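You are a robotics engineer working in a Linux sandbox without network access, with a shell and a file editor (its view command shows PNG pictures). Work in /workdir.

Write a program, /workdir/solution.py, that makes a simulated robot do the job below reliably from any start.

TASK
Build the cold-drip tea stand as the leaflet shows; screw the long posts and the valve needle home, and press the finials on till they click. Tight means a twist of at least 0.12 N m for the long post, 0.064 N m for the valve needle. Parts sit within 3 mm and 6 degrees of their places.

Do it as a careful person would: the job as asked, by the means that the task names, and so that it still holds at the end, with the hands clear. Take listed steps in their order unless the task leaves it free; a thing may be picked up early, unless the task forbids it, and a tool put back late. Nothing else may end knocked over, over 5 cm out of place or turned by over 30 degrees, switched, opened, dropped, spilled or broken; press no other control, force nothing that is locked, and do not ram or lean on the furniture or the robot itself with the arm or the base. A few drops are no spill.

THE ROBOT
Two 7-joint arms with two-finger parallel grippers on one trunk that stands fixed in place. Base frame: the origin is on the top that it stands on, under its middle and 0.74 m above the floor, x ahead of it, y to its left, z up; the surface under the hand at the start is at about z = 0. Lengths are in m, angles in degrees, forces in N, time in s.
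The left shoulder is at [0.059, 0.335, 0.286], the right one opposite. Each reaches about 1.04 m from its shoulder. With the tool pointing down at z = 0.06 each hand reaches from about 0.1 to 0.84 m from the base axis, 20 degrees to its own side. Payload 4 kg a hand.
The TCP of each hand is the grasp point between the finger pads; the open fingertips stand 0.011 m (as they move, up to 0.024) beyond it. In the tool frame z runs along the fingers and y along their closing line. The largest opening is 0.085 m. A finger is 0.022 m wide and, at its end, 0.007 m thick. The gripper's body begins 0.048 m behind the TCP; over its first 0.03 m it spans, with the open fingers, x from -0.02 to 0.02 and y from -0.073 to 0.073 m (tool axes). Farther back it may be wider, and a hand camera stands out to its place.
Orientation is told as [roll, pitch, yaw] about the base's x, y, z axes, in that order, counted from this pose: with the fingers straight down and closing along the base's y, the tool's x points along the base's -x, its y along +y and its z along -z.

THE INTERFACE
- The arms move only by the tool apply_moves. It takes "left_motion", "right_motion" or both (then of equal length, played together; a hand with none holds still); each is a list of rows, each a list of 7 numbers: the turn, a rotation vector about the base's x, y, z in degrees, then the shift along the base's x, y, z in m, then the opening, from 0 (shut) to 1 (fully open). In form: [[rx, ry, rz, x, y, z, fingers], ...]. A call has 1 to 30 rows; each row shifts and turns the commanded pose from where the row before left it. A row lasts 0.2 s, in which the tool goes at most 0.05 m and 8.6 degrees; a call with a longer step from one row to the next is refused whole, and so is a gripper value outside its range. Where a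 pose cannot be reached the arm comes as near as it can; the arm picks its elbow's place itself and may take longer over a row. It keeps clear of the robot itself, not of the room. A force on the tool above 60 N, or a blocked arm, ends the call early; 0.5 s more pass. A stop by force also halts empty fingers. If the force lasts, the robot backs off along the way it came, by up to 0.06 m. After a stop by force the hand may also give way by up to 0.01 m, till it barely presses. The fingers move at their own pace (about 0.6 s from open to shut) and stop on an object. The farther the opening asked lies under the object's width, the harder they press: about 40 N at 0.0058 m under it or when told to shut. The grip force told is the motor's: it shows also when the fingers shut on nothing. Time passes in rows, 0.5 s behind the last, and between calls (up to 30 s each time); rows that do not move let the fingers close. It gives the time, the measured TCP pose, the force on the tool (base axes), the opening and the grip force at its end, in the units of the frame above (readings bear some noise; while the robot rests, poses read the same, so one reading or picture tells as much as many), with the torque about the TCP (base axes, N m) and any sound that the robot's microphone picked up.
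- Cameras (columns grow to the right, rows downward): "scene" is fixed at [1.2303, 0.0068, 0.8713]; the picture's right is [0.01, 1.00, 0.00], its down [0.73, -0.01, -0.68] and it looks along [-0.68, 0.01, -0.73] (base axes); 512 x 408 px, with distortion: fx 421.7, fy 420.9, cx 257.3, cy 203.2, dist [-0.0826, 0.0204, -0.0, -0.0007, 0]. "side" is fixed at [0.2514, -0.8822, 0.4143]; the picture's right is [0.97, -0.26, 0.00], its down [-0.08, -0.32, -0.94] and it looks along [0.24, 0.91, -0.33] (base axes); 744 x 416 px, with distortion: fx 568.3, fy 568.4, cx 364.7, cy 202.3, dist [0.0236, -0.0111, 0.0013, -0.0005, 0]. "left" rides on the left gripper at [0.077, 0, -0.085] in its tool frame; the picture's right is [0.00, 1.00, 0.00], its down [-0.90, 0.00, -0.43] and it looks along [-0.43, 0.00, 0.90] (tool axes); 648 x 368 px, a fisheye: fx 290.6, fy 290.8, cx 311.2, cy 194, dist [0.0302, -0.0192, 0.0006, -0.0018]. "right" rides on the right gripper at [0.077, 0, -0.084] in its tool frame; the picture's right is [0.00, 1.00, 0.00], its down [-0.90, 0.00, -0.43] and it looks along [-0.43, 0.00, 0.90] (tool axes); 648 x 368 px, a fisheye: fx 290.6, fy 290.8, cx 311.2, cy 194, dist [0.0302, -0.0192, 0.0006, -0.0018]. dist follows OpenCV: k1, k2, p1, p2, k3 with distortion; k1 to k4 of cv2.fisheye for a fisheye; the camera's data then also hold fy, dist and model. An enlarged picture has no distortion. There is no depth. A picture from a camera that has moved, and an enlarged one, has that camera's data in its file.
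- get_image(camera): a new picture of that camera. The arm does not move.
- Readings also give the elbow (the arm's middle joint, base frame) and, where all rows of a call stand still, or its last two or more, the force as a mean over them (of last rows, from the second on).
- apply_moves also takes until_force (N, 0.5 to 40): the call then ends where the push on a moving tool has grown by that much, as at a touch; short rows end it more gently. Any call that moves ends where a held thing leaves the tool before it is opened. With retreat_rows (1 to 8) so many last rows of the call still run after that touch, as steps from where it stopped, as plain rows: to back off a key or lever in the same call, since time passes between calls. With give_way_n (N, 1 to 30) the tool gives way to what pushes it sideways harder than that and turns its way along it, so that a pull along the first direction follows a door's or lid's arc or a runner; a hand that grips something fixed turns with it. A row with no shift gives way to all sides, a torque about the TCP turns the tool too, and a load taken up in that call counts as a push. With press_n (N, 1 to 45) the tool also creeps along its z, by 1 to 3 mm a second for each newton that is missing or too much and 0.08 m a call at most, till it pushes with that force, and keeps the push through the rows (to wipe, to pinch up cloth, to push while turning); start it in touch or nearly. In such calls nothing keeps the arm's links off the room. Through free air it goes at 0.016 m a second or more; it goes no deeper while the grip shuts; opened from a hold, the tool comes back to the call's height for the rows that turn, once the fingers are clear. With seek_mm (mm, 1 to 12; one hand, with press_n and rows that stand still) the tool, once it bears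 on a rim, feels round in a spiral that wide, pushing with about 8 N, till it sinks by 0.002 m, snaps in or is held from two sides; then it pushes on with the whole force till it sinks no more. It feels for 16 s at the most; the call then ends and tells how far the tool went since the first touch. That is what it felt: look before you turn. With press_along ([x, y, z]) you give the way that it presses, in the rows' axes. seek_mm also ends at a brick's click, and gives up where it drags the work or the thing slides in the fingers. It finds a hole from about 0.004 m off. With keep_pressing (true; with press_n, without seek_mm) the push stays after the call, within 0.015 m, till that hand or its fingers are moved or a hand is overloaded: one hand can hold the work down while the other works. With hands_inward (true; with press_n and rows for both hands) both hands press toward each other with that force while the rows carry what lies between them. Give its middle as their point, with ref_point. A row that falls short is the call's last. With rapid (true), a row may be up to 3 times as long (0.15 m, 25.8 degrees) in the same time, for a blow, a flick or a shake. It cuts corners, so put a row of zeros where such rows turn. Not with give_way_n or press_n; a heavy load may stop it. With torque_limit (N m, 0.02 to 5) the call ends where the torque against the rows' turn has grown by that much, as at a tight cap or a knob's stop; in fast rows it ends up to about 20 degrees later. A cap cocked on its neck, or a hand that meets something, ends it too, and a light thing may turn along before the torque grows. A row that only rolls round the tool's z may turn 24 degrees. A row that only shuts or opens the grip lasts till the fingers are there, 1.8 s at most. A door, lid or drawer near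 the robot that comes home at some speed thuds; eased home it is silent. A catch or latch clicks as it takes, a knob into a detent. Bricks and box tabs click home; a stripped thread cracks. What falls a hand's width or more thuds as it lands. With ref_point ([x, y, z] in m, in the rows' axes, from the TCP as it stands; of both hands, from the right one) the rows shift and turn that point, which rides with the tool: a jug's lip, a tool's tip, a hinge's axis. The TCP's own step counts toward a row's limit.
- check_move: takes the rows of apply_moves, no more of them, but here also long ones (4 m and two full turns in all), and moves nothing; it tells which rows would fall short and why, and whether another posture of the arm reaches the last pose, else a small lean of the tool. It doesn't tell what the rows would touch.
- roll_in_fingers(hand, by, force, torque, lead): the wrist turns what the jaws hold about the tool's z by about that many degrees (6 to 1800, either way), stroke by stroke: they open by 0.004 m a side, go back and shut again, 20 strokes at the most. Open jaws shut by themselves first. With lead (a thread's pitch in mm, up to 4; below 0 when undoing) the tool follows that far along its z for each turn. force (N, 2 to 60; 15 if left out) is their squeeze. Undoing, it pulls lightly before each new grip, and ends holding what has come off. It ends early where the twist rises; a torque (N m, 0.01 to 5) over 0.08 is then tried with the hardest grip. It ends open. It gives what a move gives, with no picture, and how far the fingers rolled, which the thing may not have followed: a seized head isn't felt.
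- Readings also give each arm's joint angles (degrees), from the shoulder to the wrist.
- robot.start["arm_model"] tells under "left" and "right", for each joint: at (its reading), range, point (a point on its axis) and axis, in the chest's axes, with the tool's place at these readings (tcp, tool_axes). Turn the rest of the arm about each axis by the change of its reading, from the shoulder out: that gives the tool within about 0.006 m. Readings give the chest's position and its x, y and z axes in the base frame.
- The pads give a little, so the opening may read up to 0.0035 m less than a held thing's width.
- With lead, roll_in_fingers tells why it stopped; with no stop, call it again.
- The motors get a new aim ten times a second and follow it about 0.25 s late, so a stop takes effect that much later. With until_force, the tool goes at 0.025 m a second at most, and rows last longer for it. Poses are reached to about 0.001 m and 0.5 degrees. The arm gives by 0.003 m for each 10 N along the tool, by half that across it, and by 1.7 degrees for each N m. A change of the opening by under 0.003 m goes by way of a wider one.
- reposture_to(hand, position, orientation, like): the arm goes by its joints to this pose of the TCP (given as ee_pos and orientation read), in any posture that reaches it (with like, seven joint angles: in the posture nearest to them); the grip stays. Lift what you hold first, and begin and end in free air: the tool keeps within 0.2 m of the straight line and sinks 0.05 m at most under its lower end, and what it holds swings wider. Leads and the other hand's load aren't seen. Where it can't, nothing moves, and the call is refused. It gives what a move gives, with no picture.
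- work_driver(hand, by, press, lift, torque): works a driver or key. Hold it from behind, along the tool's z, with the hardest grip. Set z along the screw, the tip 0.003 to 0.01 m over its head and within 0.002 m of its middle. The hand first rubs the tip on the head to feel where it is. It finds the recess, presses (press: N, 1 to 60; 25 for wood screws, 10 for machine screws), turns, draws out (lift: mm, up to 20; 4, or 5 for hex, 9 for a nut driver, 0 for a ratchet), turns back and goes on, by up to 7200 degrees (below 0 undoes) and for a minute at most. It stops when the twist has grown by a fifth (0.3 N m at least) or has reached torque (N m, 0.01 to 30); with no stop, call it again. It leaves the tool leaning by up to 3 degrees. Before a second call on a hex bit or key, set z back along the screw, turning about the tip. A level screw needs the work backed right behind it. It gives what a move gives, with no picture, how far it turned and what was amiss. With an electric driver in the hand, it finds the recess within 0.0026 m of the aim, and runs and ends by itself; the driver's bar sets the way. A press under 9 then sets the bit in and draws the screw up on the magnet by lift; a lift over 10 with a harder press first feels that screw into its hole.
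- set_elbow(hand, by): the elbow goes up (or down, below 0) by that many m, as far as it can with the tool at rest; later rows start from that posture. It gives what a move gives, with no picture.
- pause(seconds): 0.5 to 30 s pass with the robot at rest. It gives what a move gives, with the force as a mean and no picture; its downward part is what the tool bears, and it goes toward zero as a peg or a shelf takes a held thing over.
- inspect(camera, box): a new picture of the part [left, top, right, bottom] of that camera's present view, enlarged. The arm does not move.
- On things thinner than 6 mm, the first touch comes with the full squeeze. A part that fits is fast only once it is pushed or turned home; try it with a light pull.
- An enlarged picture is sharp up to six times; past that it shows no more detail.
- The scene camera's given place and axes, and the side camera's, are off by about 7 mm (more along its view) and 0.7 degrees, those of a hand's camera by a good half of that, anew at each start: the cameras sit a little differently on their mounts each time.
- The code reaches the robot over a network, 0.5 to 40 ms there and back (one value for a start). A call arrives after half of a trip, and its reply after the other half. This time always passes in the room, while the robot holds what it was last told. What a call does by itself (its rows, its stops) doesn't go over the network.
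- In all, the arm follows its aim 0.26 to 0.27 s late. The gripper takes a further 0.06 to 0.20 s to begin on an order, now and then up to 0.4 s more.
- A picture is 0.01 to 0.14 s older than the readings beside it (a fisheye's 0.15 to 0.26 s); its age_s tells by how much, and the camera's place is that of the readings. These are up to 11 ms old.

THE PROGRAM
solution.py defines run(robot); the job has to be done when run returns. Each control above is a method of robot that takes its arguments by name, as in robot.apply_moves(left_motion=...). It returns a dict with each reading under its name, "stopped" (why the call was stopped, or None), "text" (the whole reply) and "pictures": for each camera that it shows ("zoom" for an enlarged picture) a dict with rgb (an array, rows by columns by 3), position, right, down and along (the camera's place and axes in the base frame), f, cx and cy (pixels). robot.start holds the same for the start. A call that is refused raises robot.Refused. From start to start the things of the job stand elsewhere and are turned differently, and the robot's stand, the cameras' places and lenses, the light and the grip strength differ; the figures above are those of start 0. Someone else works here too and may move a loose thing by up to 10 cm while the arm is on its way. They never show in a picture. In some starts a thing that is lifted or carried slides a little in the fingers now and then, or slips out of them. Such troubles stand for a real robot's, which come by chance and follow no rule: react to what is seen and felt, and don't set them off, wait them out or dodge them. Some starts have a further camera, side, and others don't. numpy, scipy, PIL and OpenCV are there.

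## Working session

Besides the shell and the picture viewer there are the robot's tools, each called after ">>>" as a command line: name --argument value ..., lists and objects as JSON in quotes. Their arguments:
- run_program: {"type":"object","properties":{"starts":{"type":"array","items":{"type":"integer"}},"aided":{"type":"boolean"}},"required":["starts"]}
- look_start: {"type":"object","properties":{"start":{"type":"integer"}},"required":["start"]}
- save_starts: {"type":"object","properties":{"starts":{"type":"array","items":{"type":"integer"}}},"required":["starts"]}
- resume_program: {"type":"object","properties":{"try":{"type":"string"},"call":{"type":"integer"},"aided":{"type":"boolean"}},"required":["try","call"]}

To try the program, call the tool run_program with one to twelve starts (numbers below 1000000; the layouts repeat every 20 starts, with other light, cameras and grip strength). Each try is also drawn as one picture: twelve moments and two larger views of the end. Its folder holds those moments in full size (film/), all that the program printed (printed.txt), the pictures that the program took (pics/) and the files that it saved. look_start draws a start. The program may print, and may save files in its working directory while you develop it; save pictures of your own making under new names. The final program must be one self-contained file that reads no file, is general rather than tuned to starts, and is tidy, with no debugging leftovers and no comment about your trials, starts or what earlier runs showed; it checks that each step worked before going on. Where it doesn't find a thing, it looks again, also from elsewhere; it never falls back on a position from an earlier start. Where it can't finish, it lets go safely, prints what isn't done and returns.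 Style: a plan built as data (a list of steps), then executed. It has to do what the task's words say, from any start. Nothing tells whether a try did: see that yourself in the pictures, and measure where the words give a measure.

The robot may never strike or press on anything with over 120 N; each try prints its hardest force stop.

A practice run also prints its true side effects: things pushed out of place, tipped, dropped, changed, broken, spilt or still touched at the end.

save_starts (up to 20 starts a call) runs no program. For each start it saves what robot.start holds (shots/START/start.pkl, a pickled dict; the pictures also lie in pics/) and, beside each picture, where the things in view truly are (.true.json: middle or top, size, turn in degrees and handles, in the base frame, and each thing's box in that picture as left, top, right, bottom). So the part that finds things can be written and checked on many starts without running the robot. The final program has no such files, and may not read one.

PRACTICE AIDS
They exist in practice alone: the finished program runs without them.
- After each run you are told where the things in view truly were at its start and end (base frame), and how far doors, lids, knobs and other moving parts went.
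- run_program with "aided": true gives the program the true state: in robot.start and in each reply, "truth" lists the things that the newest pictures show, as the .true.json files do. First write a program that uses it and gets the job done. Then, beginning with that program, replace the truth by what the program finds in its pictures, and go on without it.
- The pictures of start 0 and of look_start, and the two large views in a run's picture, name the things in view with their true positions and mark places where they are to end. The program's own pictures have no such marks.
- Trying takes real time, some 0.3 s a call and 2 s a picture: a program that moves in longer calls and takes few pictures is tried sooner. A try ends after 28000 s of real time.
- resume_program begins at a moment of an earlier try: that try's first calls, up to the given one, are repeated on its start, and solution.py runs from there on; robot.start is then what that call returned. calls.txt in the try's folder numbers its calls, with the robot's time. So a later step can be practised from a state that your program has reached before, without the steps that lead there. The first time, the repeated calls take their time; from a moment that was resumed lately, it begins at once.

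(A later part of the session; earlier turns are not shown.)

```bash
cd /workdir; cat src/m8_handle.py; cat dev/harness.py; cat lg.sh build.sh
```

```text
# ---------------------------------------------------------------- handling parts

UPRIGHT_TILTS = (0, 10, -10, 20, -20, 30, -30)
STEEP_TILTS = (40, -40, 50, -50, 60, -60, 70, -70)
LYING_TILTS = (50, -50, 70, -70, 90, -90, 110, -110, 135, -135)
WAYS_TO_LIE = ((np.eye(4), UPRIGHT_TILTS + STEEP_TILTS), (turn("y", 90), LYING_TILTS), (turn("y", -90), LYING_TILTS))
SET_DOWN_RISE = 0.04


def hovers(tool, rise):
    """Poses above a seat, (cost, pose); those aside from it let the camera see past the held part."""
    back = -unit(tool[:3, 0] * [1, 1, 0])
    return [(cost, moved(tool, UP * rise + back * aside)) for cost, aside in ((0, 0.04), (0.5, 0.02), (1.2, 0))]


def upright(place, position):
    """The pose at that position, turned the least so that its z is vertical."""
    lean = unit(np.cross(place[:3, 2], UP)) * np.radians(angle(place[:3, 2], UP))
    return nudged(place, np.r_[position - place[:3, 3], lean])


def spun(targets, name):
    """The targets, (cost, pose), in all turns about the vertical that make no difference to the part."""
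    return [(cost, place @ turn("z", spin)) for cost, place in targets
            for spin in range(0, 360, 360 if place[2, 2] < 0.9 else 180 if name in OBLONG else 15)]


def anywhere(place):
    return True


class Handler(Bench):
    """Picks parts up, carries them and sets them down."""

    def placings(self, arm, room, part, held, targets, rise):
        """Yields (cost, (tool pose, hover pose)) with which the arm could put the part on one of the targets."""
        hands = np.concatenate([tool_cloud(part.width), tool_cloud(part.width + 0.012)])
        loaded = tool_cloud(part.width, part.shape, held) + [0, 0, 0, 3 * MM]
        tools = [(cost, place @ inverse(held)) for cost, place in targets]
        tools = [(cost + arm.model.strain(tool) + min(arm.model.strain(moved(tool, UP * STANDOFF)), 4) / 2, tool)
                 for cost, tool in tools]
        options = [(cost + extra + arm.model.strain(hover), (tool, hover))
                   for cost, tool in tools if cost < np.inf for extra, hover in hovers(tool, rise)]
        return cheapest(options, lambda o: room.crowding([o[0], moved(o[0], UP * rise / 2)], hands),
                        lambda o: room.crowding([moved(o[0], UP * rise), o[1]], loaded))

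    def way_to_place(self, arm, room, joints, start, part, held, targets, rise, accept=None):
        """The way on which the arm can carry the part from start to above a target, and the tool's pose there."""
        cloud = tool_cloud(part.width, part.shape, held)
        best = itertools.islice(self.placings(arm, room, part, held, targets, rise), 24)
        best = sorted(best, key=lambda b: b[0] + np.linalg.norm(turn_between(start, b[1][0])) / 300)
        for _, (tool, hover) in best[:10]:
            route = room.route(arm.model, joints, start, hover, cloud, column(tool, rise), accept)
            if route:
                return route[0], tool
        return None

    def choose_grasp(self, parts, tilts, targets, rise):
        """The best (arm, part, grasp) for taking one of the parts to one of the targets, or None."""
        rooms = {(arm, part): self.room(arm, without=part) for arm in self.arms for part in parts}
        options, placing_costs = [], {}
        for part in parts if targets else ():
            for cost, grasp in grasps(part, tilts, targets[0][1][2, :3], self.table):
                options += [(cost + arm.model.strain(grasp.tool) + arm.model.strain(moved(grasp.tool, UP * STANDOFF))
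                             + np.linalg.norm(turn_between(arm.aim, grasp.tool)) / 300 + 0.3 * arm.is_home(),
                             (arm, part, grasp))
                            for arm in self.arms]

        def picking(option):
            arm, part, grasp = option
            cloud, poses = tool_cloud(grasp.opening), column(grasp.tool, STANDOFF)
            if min(part.shape.gap(apply(inverse(part.pose) @ p, cloud[:, :3])).min() for p in poses) < 0:
                return np.inf
            return rooms[arm, part].crowding(poses, cloud)

        def placing(option):
            arm, part, grasp = option
            key = (arm, grasp.tilt, *np.round(grasp.held[:3, 3] / 0.002))
            if key not in placing_costs:
                best = self.placings(arm, rooms[arm, part], part, grasp.held, targets, rise)
                placing_costs[key] = next(best, (np.inf,))[0]
            return placing_costs[key]

        for _, (arm, part, grasp) in itertools.islice(cheapest(options, placing, picking), 24):
            above, down = moved(grasp.tool, UP * STANDOFF), column(grasp.tool, STANDOFF)
            route = self.room(arm).route(arm.model, arm.joints, arm.aim, above, tool_cloud(grasp.opening),
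                                         down + down[::-1])
            if route and self.way_to_place(arm, rooms[arm, part], route[1], above, part, grasp.held, targets, rise):
                return arm, part, grasp
        return None

    def take_hold(self, arm, part, grasp):
        """Closes the fingers on the part; returns False where a closer look calls for another grasp."""
        self.make_way_for(arm)
        arm.opening, spin = grasp.opening, inverse(part.pose) @ grasp.place
        if not self.move(arm, moved(grasp.tool, UP * STANDOFF), column(grasp.tool, STANDOFF)):
            raise Trouble("there is no way to it")
        if not self.confirm(arm, part):
            return False
        tool = part.pose @ spin @ inverse(grasp.held)
        if self.room(arm, without=part).crowding(column(tool, STANDOFF), tool_cloud(grasp.opening)) == np.inf:
            return False
        arm.aim, arm.clicked = arm.tool, False
        blocked = arm.creep(moved(tool, UP * 0.04), tool) and arm.tool[2, 3] > tool[2, 3] + 2.5 * MM
        if blocked:
            self.feel_pegs(arm)
        if blocked or not arm.grip(part):
            arm.rise_to(tool[2, 3] + STANDOFF)
            part.known = False
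            raise Trouble("the fingers met something" if blocked else "the fingers did not close on it")
        arm.held = inverse(arm.tool) @ part.pose @ spin
        arm.held[1, 3] -= apply(arm.held, part.waist)[1]
        return True

    def feel_pegs(self, arm):
        """Notes something small and unseen under the fingertips."""
        for side in (-1, 1):
            tip = apply(arm.tool, [0, side * (arm.width / 2 + 4 * MM), fingertip(arm.width)])
            if tip[2] < MAT_TOP + 0.016:
                self.fixtures.append(Thing("peg", shift(*tip) @ shift(z=-0.012), margin=0.0))

    def pick(self, arm, part, grasp):
        """Takes the part and lifts it; returns False where a closer look calls for another grasp."""
        if not self.take_hold(arm, part, grasp):
            return False
        if part.name == "shelf" and 1.5 * MAT_TOP < part.pose[2, 3] < 3 * MAT_TOP:
            self.fixtures.append(Thing("rails", moved(part.pose, -UP * 0.01), part.shape, margin=0.0))
        elif part.name == "long post" and part.tilt < 10 and part.pose[2, 3] < 2 * MAT_TOP:
            self.fixtures.append(Thing("peg", part.pose))
        clear = moved(arm.aim, UP * 0.015)
        arm.travel(glide(arm.aim, clear, 0.004) + glide(clear, moved(arm.aim, UP * STANDOFF), 0.02))
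        return True

    def hover(self, arm, targets, rise):
        """Carries the load near one of the targets and measures it there; returns that target and the picture."""
        shape = arm.load.shape
        for _ in range(2):
            held = arm.held
            way = self.way_to_place(arm, self.room(arm), arm.joints, arm.aim, arm.load, held, targets, rise,
                                    arm.can_follow)
            if not way:
                raise Trouble("there is no way to its place")
            arm.travel(way[0])
            target = way[1] @ held
            view = arm.look(apply(target, shape.middle) + UP * rise / 2, max(0.11, shape.reach + 0.02))
            self.measure_load(arm, view)
            if distance(held, arm.held) < 0.005 and angle(held[:3, 2], arm.held[:3, 2]) < 5:
                break
        return target, view

    def measure_load(self, arm, view):
        """Measures how the load sits in the fingers, where it may have slid or swung."""
        shape, believed = arm.load.shape, arm.tool @ arm.held
        frame, sigma = pose(arm.tool[:3, :3], apply(believed, arm.load.waist)), [1.5, 1, 2, 1, 3, 0.7]
        place, quality = fit_pose(shape, [view], believed, sigma, frame)
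        if quality < 0.6:
            swung = [frame @ turn("y", swing) @ inverse(frame) @ believed for swing in (0, 12, -12, 25, -25)]
            slid = [best_shift(shape, [view], start, arm.tool[:3, [0, 2]].T, 0.015) for start in swung]
            other = max((fit_pose(shape, [view], start, sigma, frame) for start in slid), key=lambda fit: fit[1])
            place, quality = other if other[1] > quality + 0.2 else (place, quality)
        if quality > 0.3:
            arm.held = inverse(arm.tool) @ place

    def set_down(self, arm, targets):
        """Sets the load down on one of the targets on the mat."""
        part = arm.load
        target, _ = self.hover(arm, targets, SET_DOWN_RISE)
        tool, weight = target @ inverse(arm.held), max(-arm.force[2], 0)
        arm.creep(moved(tool, UP * SET_DOWN_RISE))
        if not arm.creep(moved(tool, UP * 0.008)):
            arm.creep(moved(tool, -UP * 0.012), force=weight + 3, step=0.002)
        part.pose = settled(part.shape, moved(target, (arm.tool - tool)[:3, 3]), MAT_TOP)
        part.known = part.tilt < 6
        arm.let_go()
        arm.rise_to(arm.aim[2, 3] + STANDOFF)

    def put_back(self, arm):
        """Sets the load down on the mat in whatever way its grasp allows."""
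        part = arm.load
        for lie, _ in WAYS_TO_LIE:
            spots = spun(self.free_spots(part, lie, anywhere), part.name)
            if self.way_to_place(arm, self.room(arm), arm.joints, arm.aim, part, arm.held, spots, SET_DOWN_RISE):
                return self.set_down(arm, spots)
        raise Trouble("there is no place to set it down")

    def reposition(self, part, suits=anywhere):
        """Sets the part down in the middle of the mat: upright, or else on its side, ready to be stood up."""
        room = self.room(self.arms[0], without=part)

        def can_be_raised(place):
            if distance(place, part.pose) < 0.04 and angle(place[:3, 2], part.pose[:3, 2]) < 25:
                return False
            return any(min(arm.model.strain(grasp.tool) + arm.model.strain(moved(grasp.tool, UP * STANDOFF))
                           for arm in self.arms) < 3
                       and room.crowding(column(grasp.tool, STANDOFF), tool_cloud(grasp.opening) + [0, 0, 0, MM]) < 9
                       for _, grasp in grasps(Thing(part.name, place), (50, -50, 60), UP, self.table))

        for lie, tilts in WAYS_TO_LIE:
            spots = spun(self.free_spots(part, lie, suits if lie[2, 2] > 0.9 else can_be_raised), part.name)
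            choice = self.choose_grasp([part], tilts, spots, SET_DOWN_RISE)
            if choice:
                if self.pick(*choice):
                    self.set_down(choice[0], spots)
                return
        for arm in self.arms:
            self.park(arm)
        part.known = False
        raise Trouble("no hand can take it")
import pickle, time, traceback, resource, builtins
np.set_printoptions(precision=4, suppress=True, linewidth=200)
LOG = open("log.txt", "w", buffering=1)
TEXT = open("texts.txt", "w", buffering=1)
STATE = dict(clock=0.0, truth=[], n=0, depth=0)
def log(*a):
    print(f"[{STATE['n']:4d} {STATE['clock']:6.1f}]" + "  " * STATE["depth"], *a, file=LOG)
def say(*a):
    builtins.print(f"[{STATE['n']}]", *a); log("SAY", *a)
    STATE["said"] = STATE.get("said", 0) + 1
    if STATE["said"] > int(CFG.get("TROUBLES", 99)): raise RuntimeError("enough trouble")
def P(p):
    if p is None: return "None"
    return f"({p[0,3]*1000:.1f},{p[1,3]*1000:.1f},{p[2,3]*1000:.1f} z=({p[0,2]:.3f},{p[1,2]:.3f},{p[2,2]:.3f}) h{heading(p):.1f})"
def brief(x):
    if isinstance(x, Arm): return x.hand
    if isinstance(x, Thing): return f"{x.name}{P(x.pose)}s{x.score:.2f}"
    if isinstance(x, Step): return f"{x.part}@{x.x},{x.z}"
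    if isinstance(x, Job): return f"job(st{x.stage} m{x.misses} t{x.turned:.0f})"
    if isinstance(x, Grasp): return f"Grasp(t{x.tilt} o{x.opening*1000:.0f} held{P(x.held)})"
    if isinstance(x, View): return f"view{getattr(x,'n','?')}"
    if isinstance(x, np.ndarray): return P(x) if x.shape == (4, 4) else str(x.round(4)) if x.size < 8 else "array"
    if isinstance(x, (list, tuple)): return "[" + ",".join(brief(y) for y in x) + "]" if len(x) < 5 else f"list{len(x)}"
    if isinstance(x, float): return f"{x:.3f}"
    if callable(x) or isinstance(x, (Shape, Camera, Room)): return "."
    return str(x)[:60]
class Logged:
    def __init__(s, robot):
        s._r = robot; s.start = robot.start; s.Refused = robot.Refused
    def __getattr__(s, name):
        f = getattr(s._r, name)
        def call(**kw):
            try: r = f(**kw)
            except Exception as e:
                STATE["n"] = s._r._n - 1; log("!!", name, repr(e)[:300]); raise
            STATE["n"] = s._r._n - 1; STATE["clock"] = r.get("clock", STATE["clock"])
            if r.get("truth"): STATE["truth"] = r["truth"]
            if name == "check_move":
                if "fall short" in r["text"]: log("check_move:", r["text"][:300].replace("\n", " | "))
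                return r
            if name == "inspect": return r
            if STATE["clock"] > float(CFG.get("CLOCK", 1e9)): raise RuntimeError("out of time")
            if r["stopped"] or "press_n" in kw: print(STATE["n"], r["text"], "\n", file=TEXT)
            hands = [kw["hand"]] if "hand" in kw else [h for h in HANDS if h + "_motion" in kw]
            opts = {k: (round(v, 3) if isinstance(v, float) else v) for k, v in kw.items() if "motion" not in k and k not in ("hand", "position", "orientation", "like", "press_along")}
            for h in hands:
                rows = np.array(kw.get(h + "_motion", [[0] * 7]))
                log(f"{name[:5]} {h[0].upper()} n{len(rows)} d{(rows[:,3:6].sum(0)*1000).round(1)}", opts or "", "->", (np.array(r[h + "_ee_pos"]) * 1000).round(1), np.array(r[h + "_orientation"]).round(1),
                    f"w{r[h+'_grip_width']*1000:.1f} g{r[h+'_gripper_force']:.0f} F{np.array(r[h+'_force']).round(1)} Tz{r[h+'_torque'][2]:.2f}", "STOP " + r["stopped"] if r["stopped"] else "")
            known = ("left joints allow", "right joints allow", "clock", "left_", "right_", "chest", "stopped", "pictures", "truth", "text")
            extra = {k: v for k, v in r.items() if not k.startswith(known)}
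            lines = [l for l in r["text"].split("\n") if l.strip() and not l.startswith(known)]
            if extra or lines: log("    extra", extra, lines)
            return r
        return call
def traced(cls, name, after=None, enter=False):
    f = getattr(cls, name) if isinstance(cls, type) else cls[name]
    def g(*a, **kw):
        args = " ".join(brief(x) for x in (a[1:] if isinstance(cls, type) else a))
        if enter: log(">", name, args)
        t = time.process_time(); STATE["depth"] += 1
        try: r = f(*a, **kw)
        except Trouble as e:
            STATE["depth"] -= 1; log("<", name, "TROUBLE", e); raise
        STATE["depth"] -= 1
        log("<", name, "" if enter else args, "=", brief(r), f"cpu{time.process_time()-t:.1f}")
        if after: after(r, *a)
        return r
    setattr(cls, name, g) if isinstance(cls, type) else cls.__setitem__(name, g)
VIEWS = open("views.pkl", "wb")
_look = Arm.look
def look(s, point, radius):
    v = _look(s, point, radius); v.n = STATE["n"]
    pickle.dump(dict(n=v.n, hand=s.hand, tool=s.tool, width=s.width, mount=s.camera.mount, mat=s.camera.mat_colour, given=v.given, f=v.focal, c=v.centre,
                     load=s.load and s.load.name, held=s.held, truth=STATE["truth"], things=[(t.name, t.pose) for t in BUILDER[0].things() if t.name in SHAPES],
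                     built=len(BUILDER[0].built)), VIEWS); VIEWS.flush()
    log("look", s.hand, (np.array(point) * 1000).round(), f"r{radius*1000:.0f} dist{np.linalg.norm(v.eye-point)*1000:.0f} f{v.focal:.0f}")
    return v
Arm.look = look
def near_truth(point, reach=0.03):
    T = STATE["truth"]; T = T["things"] if isinstance(T, dict) else T
    for t in T:
        d = np.array(t["centre"]) - point
        if np.linalg.norm(d) < reach: log("      truth", t["name"], (d * 1000).round(1), "yaw", t.get("yaw"), "tilt", t.get("tilt"), "z", t.get("foot_top_z"))
def stock(r, b, *a):
    for t in b.loose: log("   ", brief(t), f"tilt{t.tilt:.0f}")
BUILDER = []
for _n in ("get_bearings", "fetch", "pick", "insert", "screw_home", "reposition", "set_down", "carry_out", "park", "finish", "lay_plinth", "put_back", "grip_from_above", "click_home"):
    if _n == "park": continue
    if hasattr(Builder, _n): traced(Builder, _n, enter=True)
traced(Builder, "take_stock", stock, enter=True)
traced(Builder, "study", lambda r, b, part: (log("      found", brief(part), f"tilt{part.tilt:.0f}"), near_truth(part.middle)), enter=True)
traced(Builder, "confirm", lambda r, b, arm, part: near_truth(part.middle))
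traced(Builder, "measure_load", lambda r, b, arm, *a: (log("      held", P(arm.held)), near_truth(apply(arm.tool @ arm.held, arm.load.shape.middle))))
traced(Builder, "check_fit", lambda r, b, job: near_truth(job.part.middle, 0.012), enter=True)
for _n in ("choose_grasp", "measure_stand", "measure_seat", "calibrate_on", "hover", "room_to_turn"):
    traced(Builder, _n)
traced(globals(), "calibrate", lambda r, cam, *a: (log("      mount", (cam.mount[:3, 3] * 1000).round(2), turn_between(np.eye(4), cam.mount).round(2)), r is not None and near_truth(apply(r, SHAPES["plinth"].middle))))
traced(Arm, "twist")
_fit_pose = fit_pose
def fit_pose(shape, views, start, *a, **kw):
    r = _fit_pose(shape, views, start, *a, **kw)
    if sys._getframe(1).f_code.co_name != "refine":
        who = sys._getframe(1).f_code.co_name; who = sys._getframe(2).f_code.co_name if who == "fit_built" else who
        log("fit", who, f"q{r[1]:.2f} d", ((r[0] - start)[:3, 3] * 1000).round(1), "rot", turn_between(start, r[0]).round(1))
    return r
import sys
class Saver(pickle.Pickler):
    def persistent_id(s, o):
        if isinstance(o, Logged): return ("robot",)
        if isinstance(o, View): return ("view",)
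        if isinstance(o, type) and globals().get(o.__name__) is o and o.__module__ == Builder.__module__: return ("class", o.__name__)
        if isinstance(o, Shape):
            for k, v in SHAPES.items():
                if v is o: return ("shape", k)
class Loader(pickle.Unpickler):
    def persistent_load(s, i):
        return None if i[0] == "view" else s.robot if i[0] == "robot" else globals()[i[1]] if i[0] == "class" else SHAPES[i[1]]
_carry_out = Builder.carry_out
def carry_out(s, step):
    k = PLAN.index(step)
    if k < len(s.done): return True
    if k >= int(CFG.get("STOP", 99)): return False
    ok = _carry_out(s, step)
    if ok:
        with open(f"ck{k+1:02d}_{STATE['n']}.pkl", "wb") as f: Saver(f).dump(s.__dict__)
    return ok
Builder.carry_out = carry_out
_init = Builder.__init__
def init(s, robot):
    BUILDER.append(s)
    if "RESUME" in CFG:
        L = Loader(open("/workdir/" + CFG["RESUME"], "rb")); L.robot = robot; s.__dict__.update(L.load()); s.done = PLAN[:len(s.done)]
        if "after_resume" in globals(): after_resume(s, robot)
    else: _init(s, robot)
Builder.__init__ = init
_run = run
def run(robot):
    global print
    print = lambda *a, **kw: builtins.print(*a, **kw) if "file" in kw else say(*a)
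    t = time.process_time()
    try: _run(Logged(robot))
    except Exception:
        log(traceback.format_exc()); builtins.print(traceback.format_exc()[-900:])
    builtins.print(f"clock {STATE['clock']:.0f} calls {STATE['n']} cpu {time.process_time()-t:.0f} mem {resource.getrusage(0).ru_maxrss//1024}")
#!/bin/bash
# lg.sh run from to
awk -v a=${2:-0} -v b=${3:-99999} '{n=substr($0,2,4)+0} n>=a && n<=b' runs/$1/log.txt | grep -v 'joints allow a turn about the tool.s z of": \[[-0-9., ]*\]} \["[a-z]* joints allow[^"]*"\]$' | grep -v '> park\|< park\|< pick\|< fetch\|< carry \|< measure_load\|< measure_stand' | sed -e 's/  */ /g' -e 's/stopped in row//; s/: the force on the tool changed by as much as was.*//; s/ cpu0\.[0-9]//; s/ z=(-\?0.000,-\?0.000,1.000)//g' | cut -c1-${W:-190}
#!/bin/bash
# build.sh            -> final solution.py
# build.sh dev [k=v]  -> with the logging harness (RESUME=path STOP=n)
cd /workdir
python3 - "$@" <<'P'
import glob,sys
parts=[open(f).read().strip('\n') for f in sorted(glob.glob('src/m*.py'))]
text='\n\n\n'.join(parts)+'\n'
if len(sys.argv)>1:
    cfg=dict(a.split('=',1) for a in sys.argv[2:])
    text+='\n\nCFG = '+repr(cfg)+'\n'+open('dev/harness.py').read()
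    if 'EXTRA' in cfg: text+='\n'+open(cfg['EXTRA']).read()
open('solution.py','w').write(text)
compile(text,'solution.py','exec'); print(text.count('\n'),'lines')
P
```

```bash
cd /workdir; cat src/m9_build.py
```

```text
# ---------------------------------------------------------------- building

@dataclass(frozen=True)
class Step:
    """One part and how it is fitted; lengths are in mm, from the middle of the plinth's foot."""
    part: str
    on: str = None  # the part that gives it its place
    x: float = 0  # where its foot ends: along the plinth
    z: float = 0  # and above it
    rise: float = 20  # how far above that it is clear of the stand
    depth: float = 0  # how far it slides on or in
    thread: float = 0  # how far it is then screwed in, at 1 mm a turn
    twist: float = 0  # the twist (N m) that it is screwed to
    click: bool = False

    @property
    def seat(self):
        return shift(self.x * MM, 0, self.z * MM)


SIDES = (POST_X, -POST_X)
PLAN = [
    Step("plinth"),
    *(Step("long post", "plinth", x, 16, rise=25, depth=7, thread=4, twist=0.17) for x in SIDES),
    Step("coaster", "plinth", 0, 16, rise=20, depth=3),
    Step("beaker", "coaster", 0, 28, rise=18),
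    Step("shelf", "long post", 0, 116, rise=34, depth=20),
    Step("dripper", "shelf", 0, 102, rise=46, depth=24),
    Step("strainer", "dripper", 0, 116, rise=50, depth=36),
    Step("spreader", "strainer", 0, 155, rise=22, depth=6),
    *(Step("short post", "long post", x, 126, rise=25, depth=10) for x in SIDES),
    Step("shelf", "short post", 0, 196, rise=32, depth=17),
    *(Step("finial", "short post", x, 206, rise=22, depth=7, click=True) for x in SIDES),
    Step("tank", "shelf", 0, 197, rise=42, depth=9),
    Step("needle", "tank", 0, 210, rise=77, depth=10, thread=3, twist=0.09),
    Step("lid", "tank", 0, 266, rise=46, depth=6),
]
FRAME = ("plinth", "long post", "shelf", "short post")
ATTEMPTS = 7
STROKE, WRIST_RANGE = 208, 140
LOOSE, OVER_SEAT, SEATED, THREADED, FAST = range(5)


@dataclass
class Job:
    """How far a step has come."""
    step: Step
    stage: int = LOOSE
    arm: Arm = None
    part: Thing = None
    misses: int = 0  # insertions that failed with the present grasp
    turned: float = 0
    stand_checked: bool = False

    @property
    def in_hand(self):
        return bool(self.arm and self.arm.load)


class Builder(Handler):
    """Carries out the steps of the plan."""

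    def __init__(self, robot):
        super().__init__(robot)
        self.done, self.job = [], None

    def carry_out(self, step):
        """Does one step, trying again where something goes wrong; returns whether it is done."""
        self.job = Job(step)
        for _ in range(ATTEMPTS):
            try:
                if not self.loose:
                    self.get_bearings([each.part for each in PLAN])
                self.free_hands(self.job)
                part = self.fit(self.job) if step.on else self.lay_plinth()
            except Trouble as trouble:
                print(f"{step.part}: {trouble}")
            else:
                self.loose.remove(part)
                self.built.append(Thing(step.part, part.pose, margin=0.0))
                self.done.append(step)
                return True
        return False

    def free_hands(self, job):
        """Sets down a part that is held in a way that is of no use."""
        for arm in self.arms:
            if arm.load and (arm is not job.arm or job.misses > 1 and job.step.part != "needle"):
                job.stage, job.arm = LOOSE, None
                self.put_back(arm)

    def finish(self):
        """Lets go of what is still held and takes both hands clear."""
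        for arm in sorted(self.arms, key=lambda arm: not arm.load):
            try:
                if arm.load and self.job.stage >= SEATED:
                    arm.let_go()
                    arm.rise_to(arm.aim[2, 3] + STANDOFF)
                elif arm.load:
                    self.put_back(arm)
                self.park(arm)
            except Trouble as trouble:
                print(f"{arm.hand} hand: {trouble}")

    def lay_plinth(self):
        """Sees to it that the plinth lies where the stand can be built on it."""
        def within_reach(place):
            tools = [place @ s.seat @ shift(z=SHAPES[s.part].height + 0.015) @ DOWN for s in PLAN if s.thread]
            return all(min(arm.model.strain(tool) for arm in self.arms) < 1.1 for tool in tools)

        for _ in range(4):
            plinth, = self.candidates("plinth")
            if not within_reach(plinth.pose):
                self.reposition(plinth, within_reach)
                continue
            plinth.known = any([self.calibrate_on(arm, plinth, NEAR_STATIONS)
                                for arm in sorted(self.arms, key=Arm.is_home)])
            if plinth.known:
                return plinth
        raise Trouble("it does not lie within reach")

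    def fit(self, job):
        """Takes a step on from where it stands; returns the fitted part."""
        step = job.step
        if job.stage == LOOSE and not job.in_hand:
            self.fetch(job)
        if job.stage < SEATED and job.in_hand:
            self.insert(job)
        if job.stage < FAST and (step.thread or step.click):
            if not job.in_hand or step.thread and angle(job.arm.tool[:3, 2], -UP) > 4:
                self.check_fit(job)
                self.grip_from_above(job)
            if step.thread:
                self.screw_home(job)
            else:
                self.click_home(job)
        self.check_fit(job)
        return job.part

    def seats(self, step):
        """The poses in which the step's part may be put on the stand."""
        return spun([(0.0, moved(self.built[0].pose @ step.seat, UP * step.thread * MM))], step.part)

    def fetch(self, job):
        """Takes the step's part in a hand that can fit it, setting it down another way first where need be."""
        step, job.arm, job.misses = job.step, None, 0
        seats, rise = self.seats(step), (step.rise + step.thread) * MM
        tilts = UPRIGHT_TILTS + STEEP_TILTS * (step.part == "needle")
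        for _ in range(8):
            parts = self.candidates(step.part)
            parts = [job.part] if job.part in parts else parts
            choice = ((step.thread and self.choose_grasp(parts, (0,), seats, rise))
                      or self.choose_grasp(parts, tilts, seats, rise))
            if not choice:
                self.reposition(parts[0])
            elif self.pick(*choice):
                job.arm, job.part, _ = choice
                return
        raise Trouble("no grasp suits it")

    def grip_from_above(self, job):
        """Takes hold of the part where it sits, with the hand upright."""
        choice = self.choose_grasp([job.part], (0,), self.seats(job.step), job.step.rise * MM)
        if not choice or not self.take_hold(*choice):
            raise Trouble("no hand gets hold of it from above")
        job.arm, job.stage = choice[0], max(job.stage, SEATED)

    def fit_built(self, things, views, screens, sigma, reach=0.0, yaw=0.0):
        """Lays some of the built parts on the pictures: how they have to be moved, and how well they then fit."""
        frame = self.built[0].pose
        shape = Assembly([(t.shape, inverse(frame) @ t.pose) for t in things])
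        screens = screens + [(t.shape, t.pose) for t in self.built if t not in things and reach < 0.05]
        place = frame @ turn("z", yaw)
        if reach:
            place = best_shift(shape, views, place, np.eye(3), reach, screens, steps=max(8, int(reach / 0.005)))
        place, quality = fit_pose(shape, views, place, sigma, screens=screens,
                                  spreads=[s for s in (3, 2, 1.5, 1, 0.6, 0.4) if s < 1.6 * sigma[0]])
        return standing([*place[:2, 3], MAT_TOP], heading(place)) @ inverse(frame), quality

    def move_stand(self, motion):
        for thing in self.built:
            thing.pose = motion @ thing.pose

    def measure_stand(self, job, view, screens):
        """Brings the place of all that is built up to date, and looks for it anew if it is not seen there."""
        frame = [t for t in self.built if t.name in FRAME]
        motion, quality = self.fit_built(frame, [view], screens, [1.5, 1.5, 0.3, 0, 0, 0.4])
        if quality < 0.7:
            wider = self.fit_built(frame, [view], screens, [3, 3, 0.3, 0, 0, 3], reach=0.012)
            motion, quality = wider if wider[1] > quality + 0.2 else (motion, quality)
        if quality > 0.3:
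            self.move_stand(motion)
        elif not job.stand_checked:
            job.stand_checked = True
            views = self.views(job.arm, self.built[0].middle, 0.25, [(0.5, 0), (0.5, 80)], job.arm.azimuth)
            fits = [self.fit_built(self.built, views, [], [3, 3, 0.3, 0, 0, 3], 0.12, yaw)
                    for yaw in (range(-30, 31, 5) if views else ())]
            motion, quality = max(fits, key=lambda fit: fit[1], default=(None, 0))
            if quality > 0.3:
                self.move_stand(motion)
            raise Trouble("the stand was not seen in its place")

    def measure_seat(self, job, view, place):
        """Where the job's part, now at place, has to go; measured on the parts that it goes on."""
        step, screens = job.step, [(job.part.shape, place)]
        self.measure_stand(job, view, screens)
        plinth, offsets = self.built[0].pose, []
        hosts = [(thing, done) for thing, done in zip(self.built[1:], self.done[1:])
                 if thing.name == step.on and (done.x == step.x or step.part == "shelf")]
        for thing, done in hosts[-2 if step.part == "shelf" else -1:]:
            motion, quality = self.fit_built([thing], [view], screens, [0.7, 0.7, 0.2, 0, 0, 0.2])
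            offsets.append(((motion if quality > 0.35 else np.eye(4)) @ thing.pose - plinth @ done.seat)[:3, 3])
        offset = np.mean(offsets, 0) * [1, 1, 0] * (1 if step.depth else 0.5) if offsets else 0
        return moved(plinth @ step.seat, offset + UP * step.thread * MM * (job.stage < FAST))

    def insert(self, job):
        """Puts the load on its seat, or on the start of its thread, and keeps hold of it."""
        arm, step, rise = job.arm, job.step, job.step.rise * MM
        job.misses += 1
        _, view = self.hover(arm, self.seats(step), rise)
        place = arm.tool @ arm.held
        seat = self.measure_seat(job, view, place)
        if step.part == "shelf":
            target = seat @ turn("z", 180 * (seat[:3, 0] @ place[:3, 0] < 0))
        else:
            target = upright(place, seat[:3, 3])
        tool = target @ inverse(arm.held)
        arm.creep(moved(tool, UP * rise))
        job.stage, job.part.pose, arm.aim = OVER_SEAT, target, arm.tool
        if not arm.creep(moved(tool, UP * (step.depth + 5) * MM)):
            arm.aim = moved(arm.aim, (arm.tool - arm.aim)[:3, 3] / 2)
            if not arm.creep(moved(tool, -UP * 0.004), step=0.002):
                arm.creep(moved(tool, -UP * 0.008), step=0.002)

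        def within(millimetres):
            return (step.click and arm.clicked) or arm.tool[2, 3] - tool[2, 3] < millimetres * MM

        allowed = np.clip(0.3 * step.depth, 2, 3) if step.depth else 6
        if not within(allowed):
            arm.press(8)
        if not within(allowed) and arm.press(10, seek_mm=4):
            allowed = max(allowed, min(step.depth - 2, 5))
        if not within(allowed):
            arm.rise_to(tool[2, 3] + rise)
            raise Trouble("it does not go in")
        job.stage, job.misses = SEATED, 0

    def room_to_turn(self, arm, part, centred):
        """The least and the most degrees by which the hand can turn from the pose centred."""
        room, cloud = self.room(arm, without=part), tool_cloud(part.width + 0.012)

        def free(degrees):
            return room.crowding([centred @ turn("z", degrees)], cloud) < np.inf

        return [max(itertools.takewhile(free, range(0, 300 * way, 8 * way)), key=abs, default=0) for way in (-1, 1)]

    def screw_home(self, job):
        """Turns the part stroke by stroke, pressing it down, till it stops twice in a row at the step's twist."""
        arm, step = job.arm, job.step
        foot = (arm.tool @ arm.held)[:3, 3]
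        centred = upright(arm.tool @ DOWN, [*foot[:2], arm.tool[2, 3]]) @ DOWN
        least, most = self.room_to_turn(arm, job.part, centred)
        job.stage, at, stopped, limit = THREADED, 0, False, job.turned + (step.thread + 2) * 360
        while job.turned < limit:
            middle = at - arm.roll
            low, high = max(least, middle - WRIST_RANGE), min(most, middle + WRIST_RANGE)
            span = min(high - low, STROKE)
            if span < 40:
                raise Trouble("there is no room to turn it")
            first = np.clip(middle - span / 2, low, high - span)
            arm.let_go()
            turns = np.linspace(at, first, int(abs(at - first) / 22) + 2)[1:]
            arm.travel([centred @ turn("z", degrees) for degrees in turns], rapid=True)
            if not arm.grip(job.part):
                raise Trouble("the fingers did not close on it")
            force = np.clip(10 + 8 * (job.turned / 360 - step.thread - 0.5), 10, 24)
            degrees, tight = arm.twist(span, 3 if stopped else 8, force, step.twist)
            at, job.turned = first + degrees, job.turned + degrees
            if tight and stopped and degrees < 30:
                if job.turned < 360:
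                    raise Trouble("it jams")
                job.stage = FAST
                return
            stopped = tight
        raise Trouble("it does not get tight")

    def click_home(self, job):
        """Presses the part harder and harder till it has clicked."""
        for force in (12, 25, 40):
            if not job.arm.clicked:
                job.arm.press(force)
        job.stage = FAST if job.arm.clicked else OVER_SEAT
        if job.stage < FAST:
            job.arm.rise_to(job.arm.tool[2, 3] + job.step.rise * MM)
            raise Trouble("it does not click")

    def check_fit(self, job):
        """Takes the hand away and looks whether the part sits in its place; where in doubt, from more sides."""
        arm, part, shape = job.arm, job.part, job.part.shape
        if arm.load:
            arm.let_go()
        part.pose, part.score = upright(part.pose, self.seats(job.step)[0][1][:3, 3]), 1.0
        top = apply(part.pose, UP * shape.height)
        arm.rise_to(top[2] + 0.07)
        views = self.views(arm, top, 0.11, [(0.16, 0)], arm.azimuth) or [arm.look(top, 0.11)]
        seat = self.measure_seat(job, views[0], part.pose)
        start, screens = upright(part.pose, seat[:3, 3]), [(t.shape, t.pose) for t in self.built]

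        def sits(place):
            return distance(place, seat) < 3 * MM and angle(place[:3, 2], UP) < 6

        place, quality = fit_pose(shape, views, start, [2, 2, 1, 3, 3, 1], screens=screens)
        if job.stage < SEATED or quality < 0.25 or not sits(place):
            views += self.views(arm, top, 0.11, [(0.2, 70), (0.2, -70)], arm.azimuth)
            raised = moved(start, UP * max(job.step.depth, 3) * MM / 2)
            starts = [start, moved(start, UP * job.step.depth * MM),
                      *(tipped(shape, raised, axis, lean) for axis in "xy" for lean in (12, -12))]
            fits = [fit_pose(shape, views, s, [3, 3, 3, 6, 6, 2], screens=screens) for s in starts]
            place, quality = max(fits, key=lambda fit: fit[1] + 0.15 * sits(fit[0]))
        seen = quality > (0.25 if sits(place) else 0.45)
        if job.stage >= THREADED or (sits(place) if seen else job.stage == SEATED):
            part.pose = upright(place, [*place[:2, 3], seat[2, 3]]) if seen and sits(place) else start
            return
        job.stage, part.pose, part.known = LOOSE, place, True
        if not seen:
            part.lose()
        raise Trouble("it does not sit right" if seen else "it is not in its place")


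def run(robot):
    builder = Builder(robot)
    for number, step in enumerate(PLAN):
        if not builder.carry_out(step):
            print("Not done:", ", ".join(each.part for each in PLAN[number:]))
            break
    else:
        print("The stand is built.")
    builder.finish()
```

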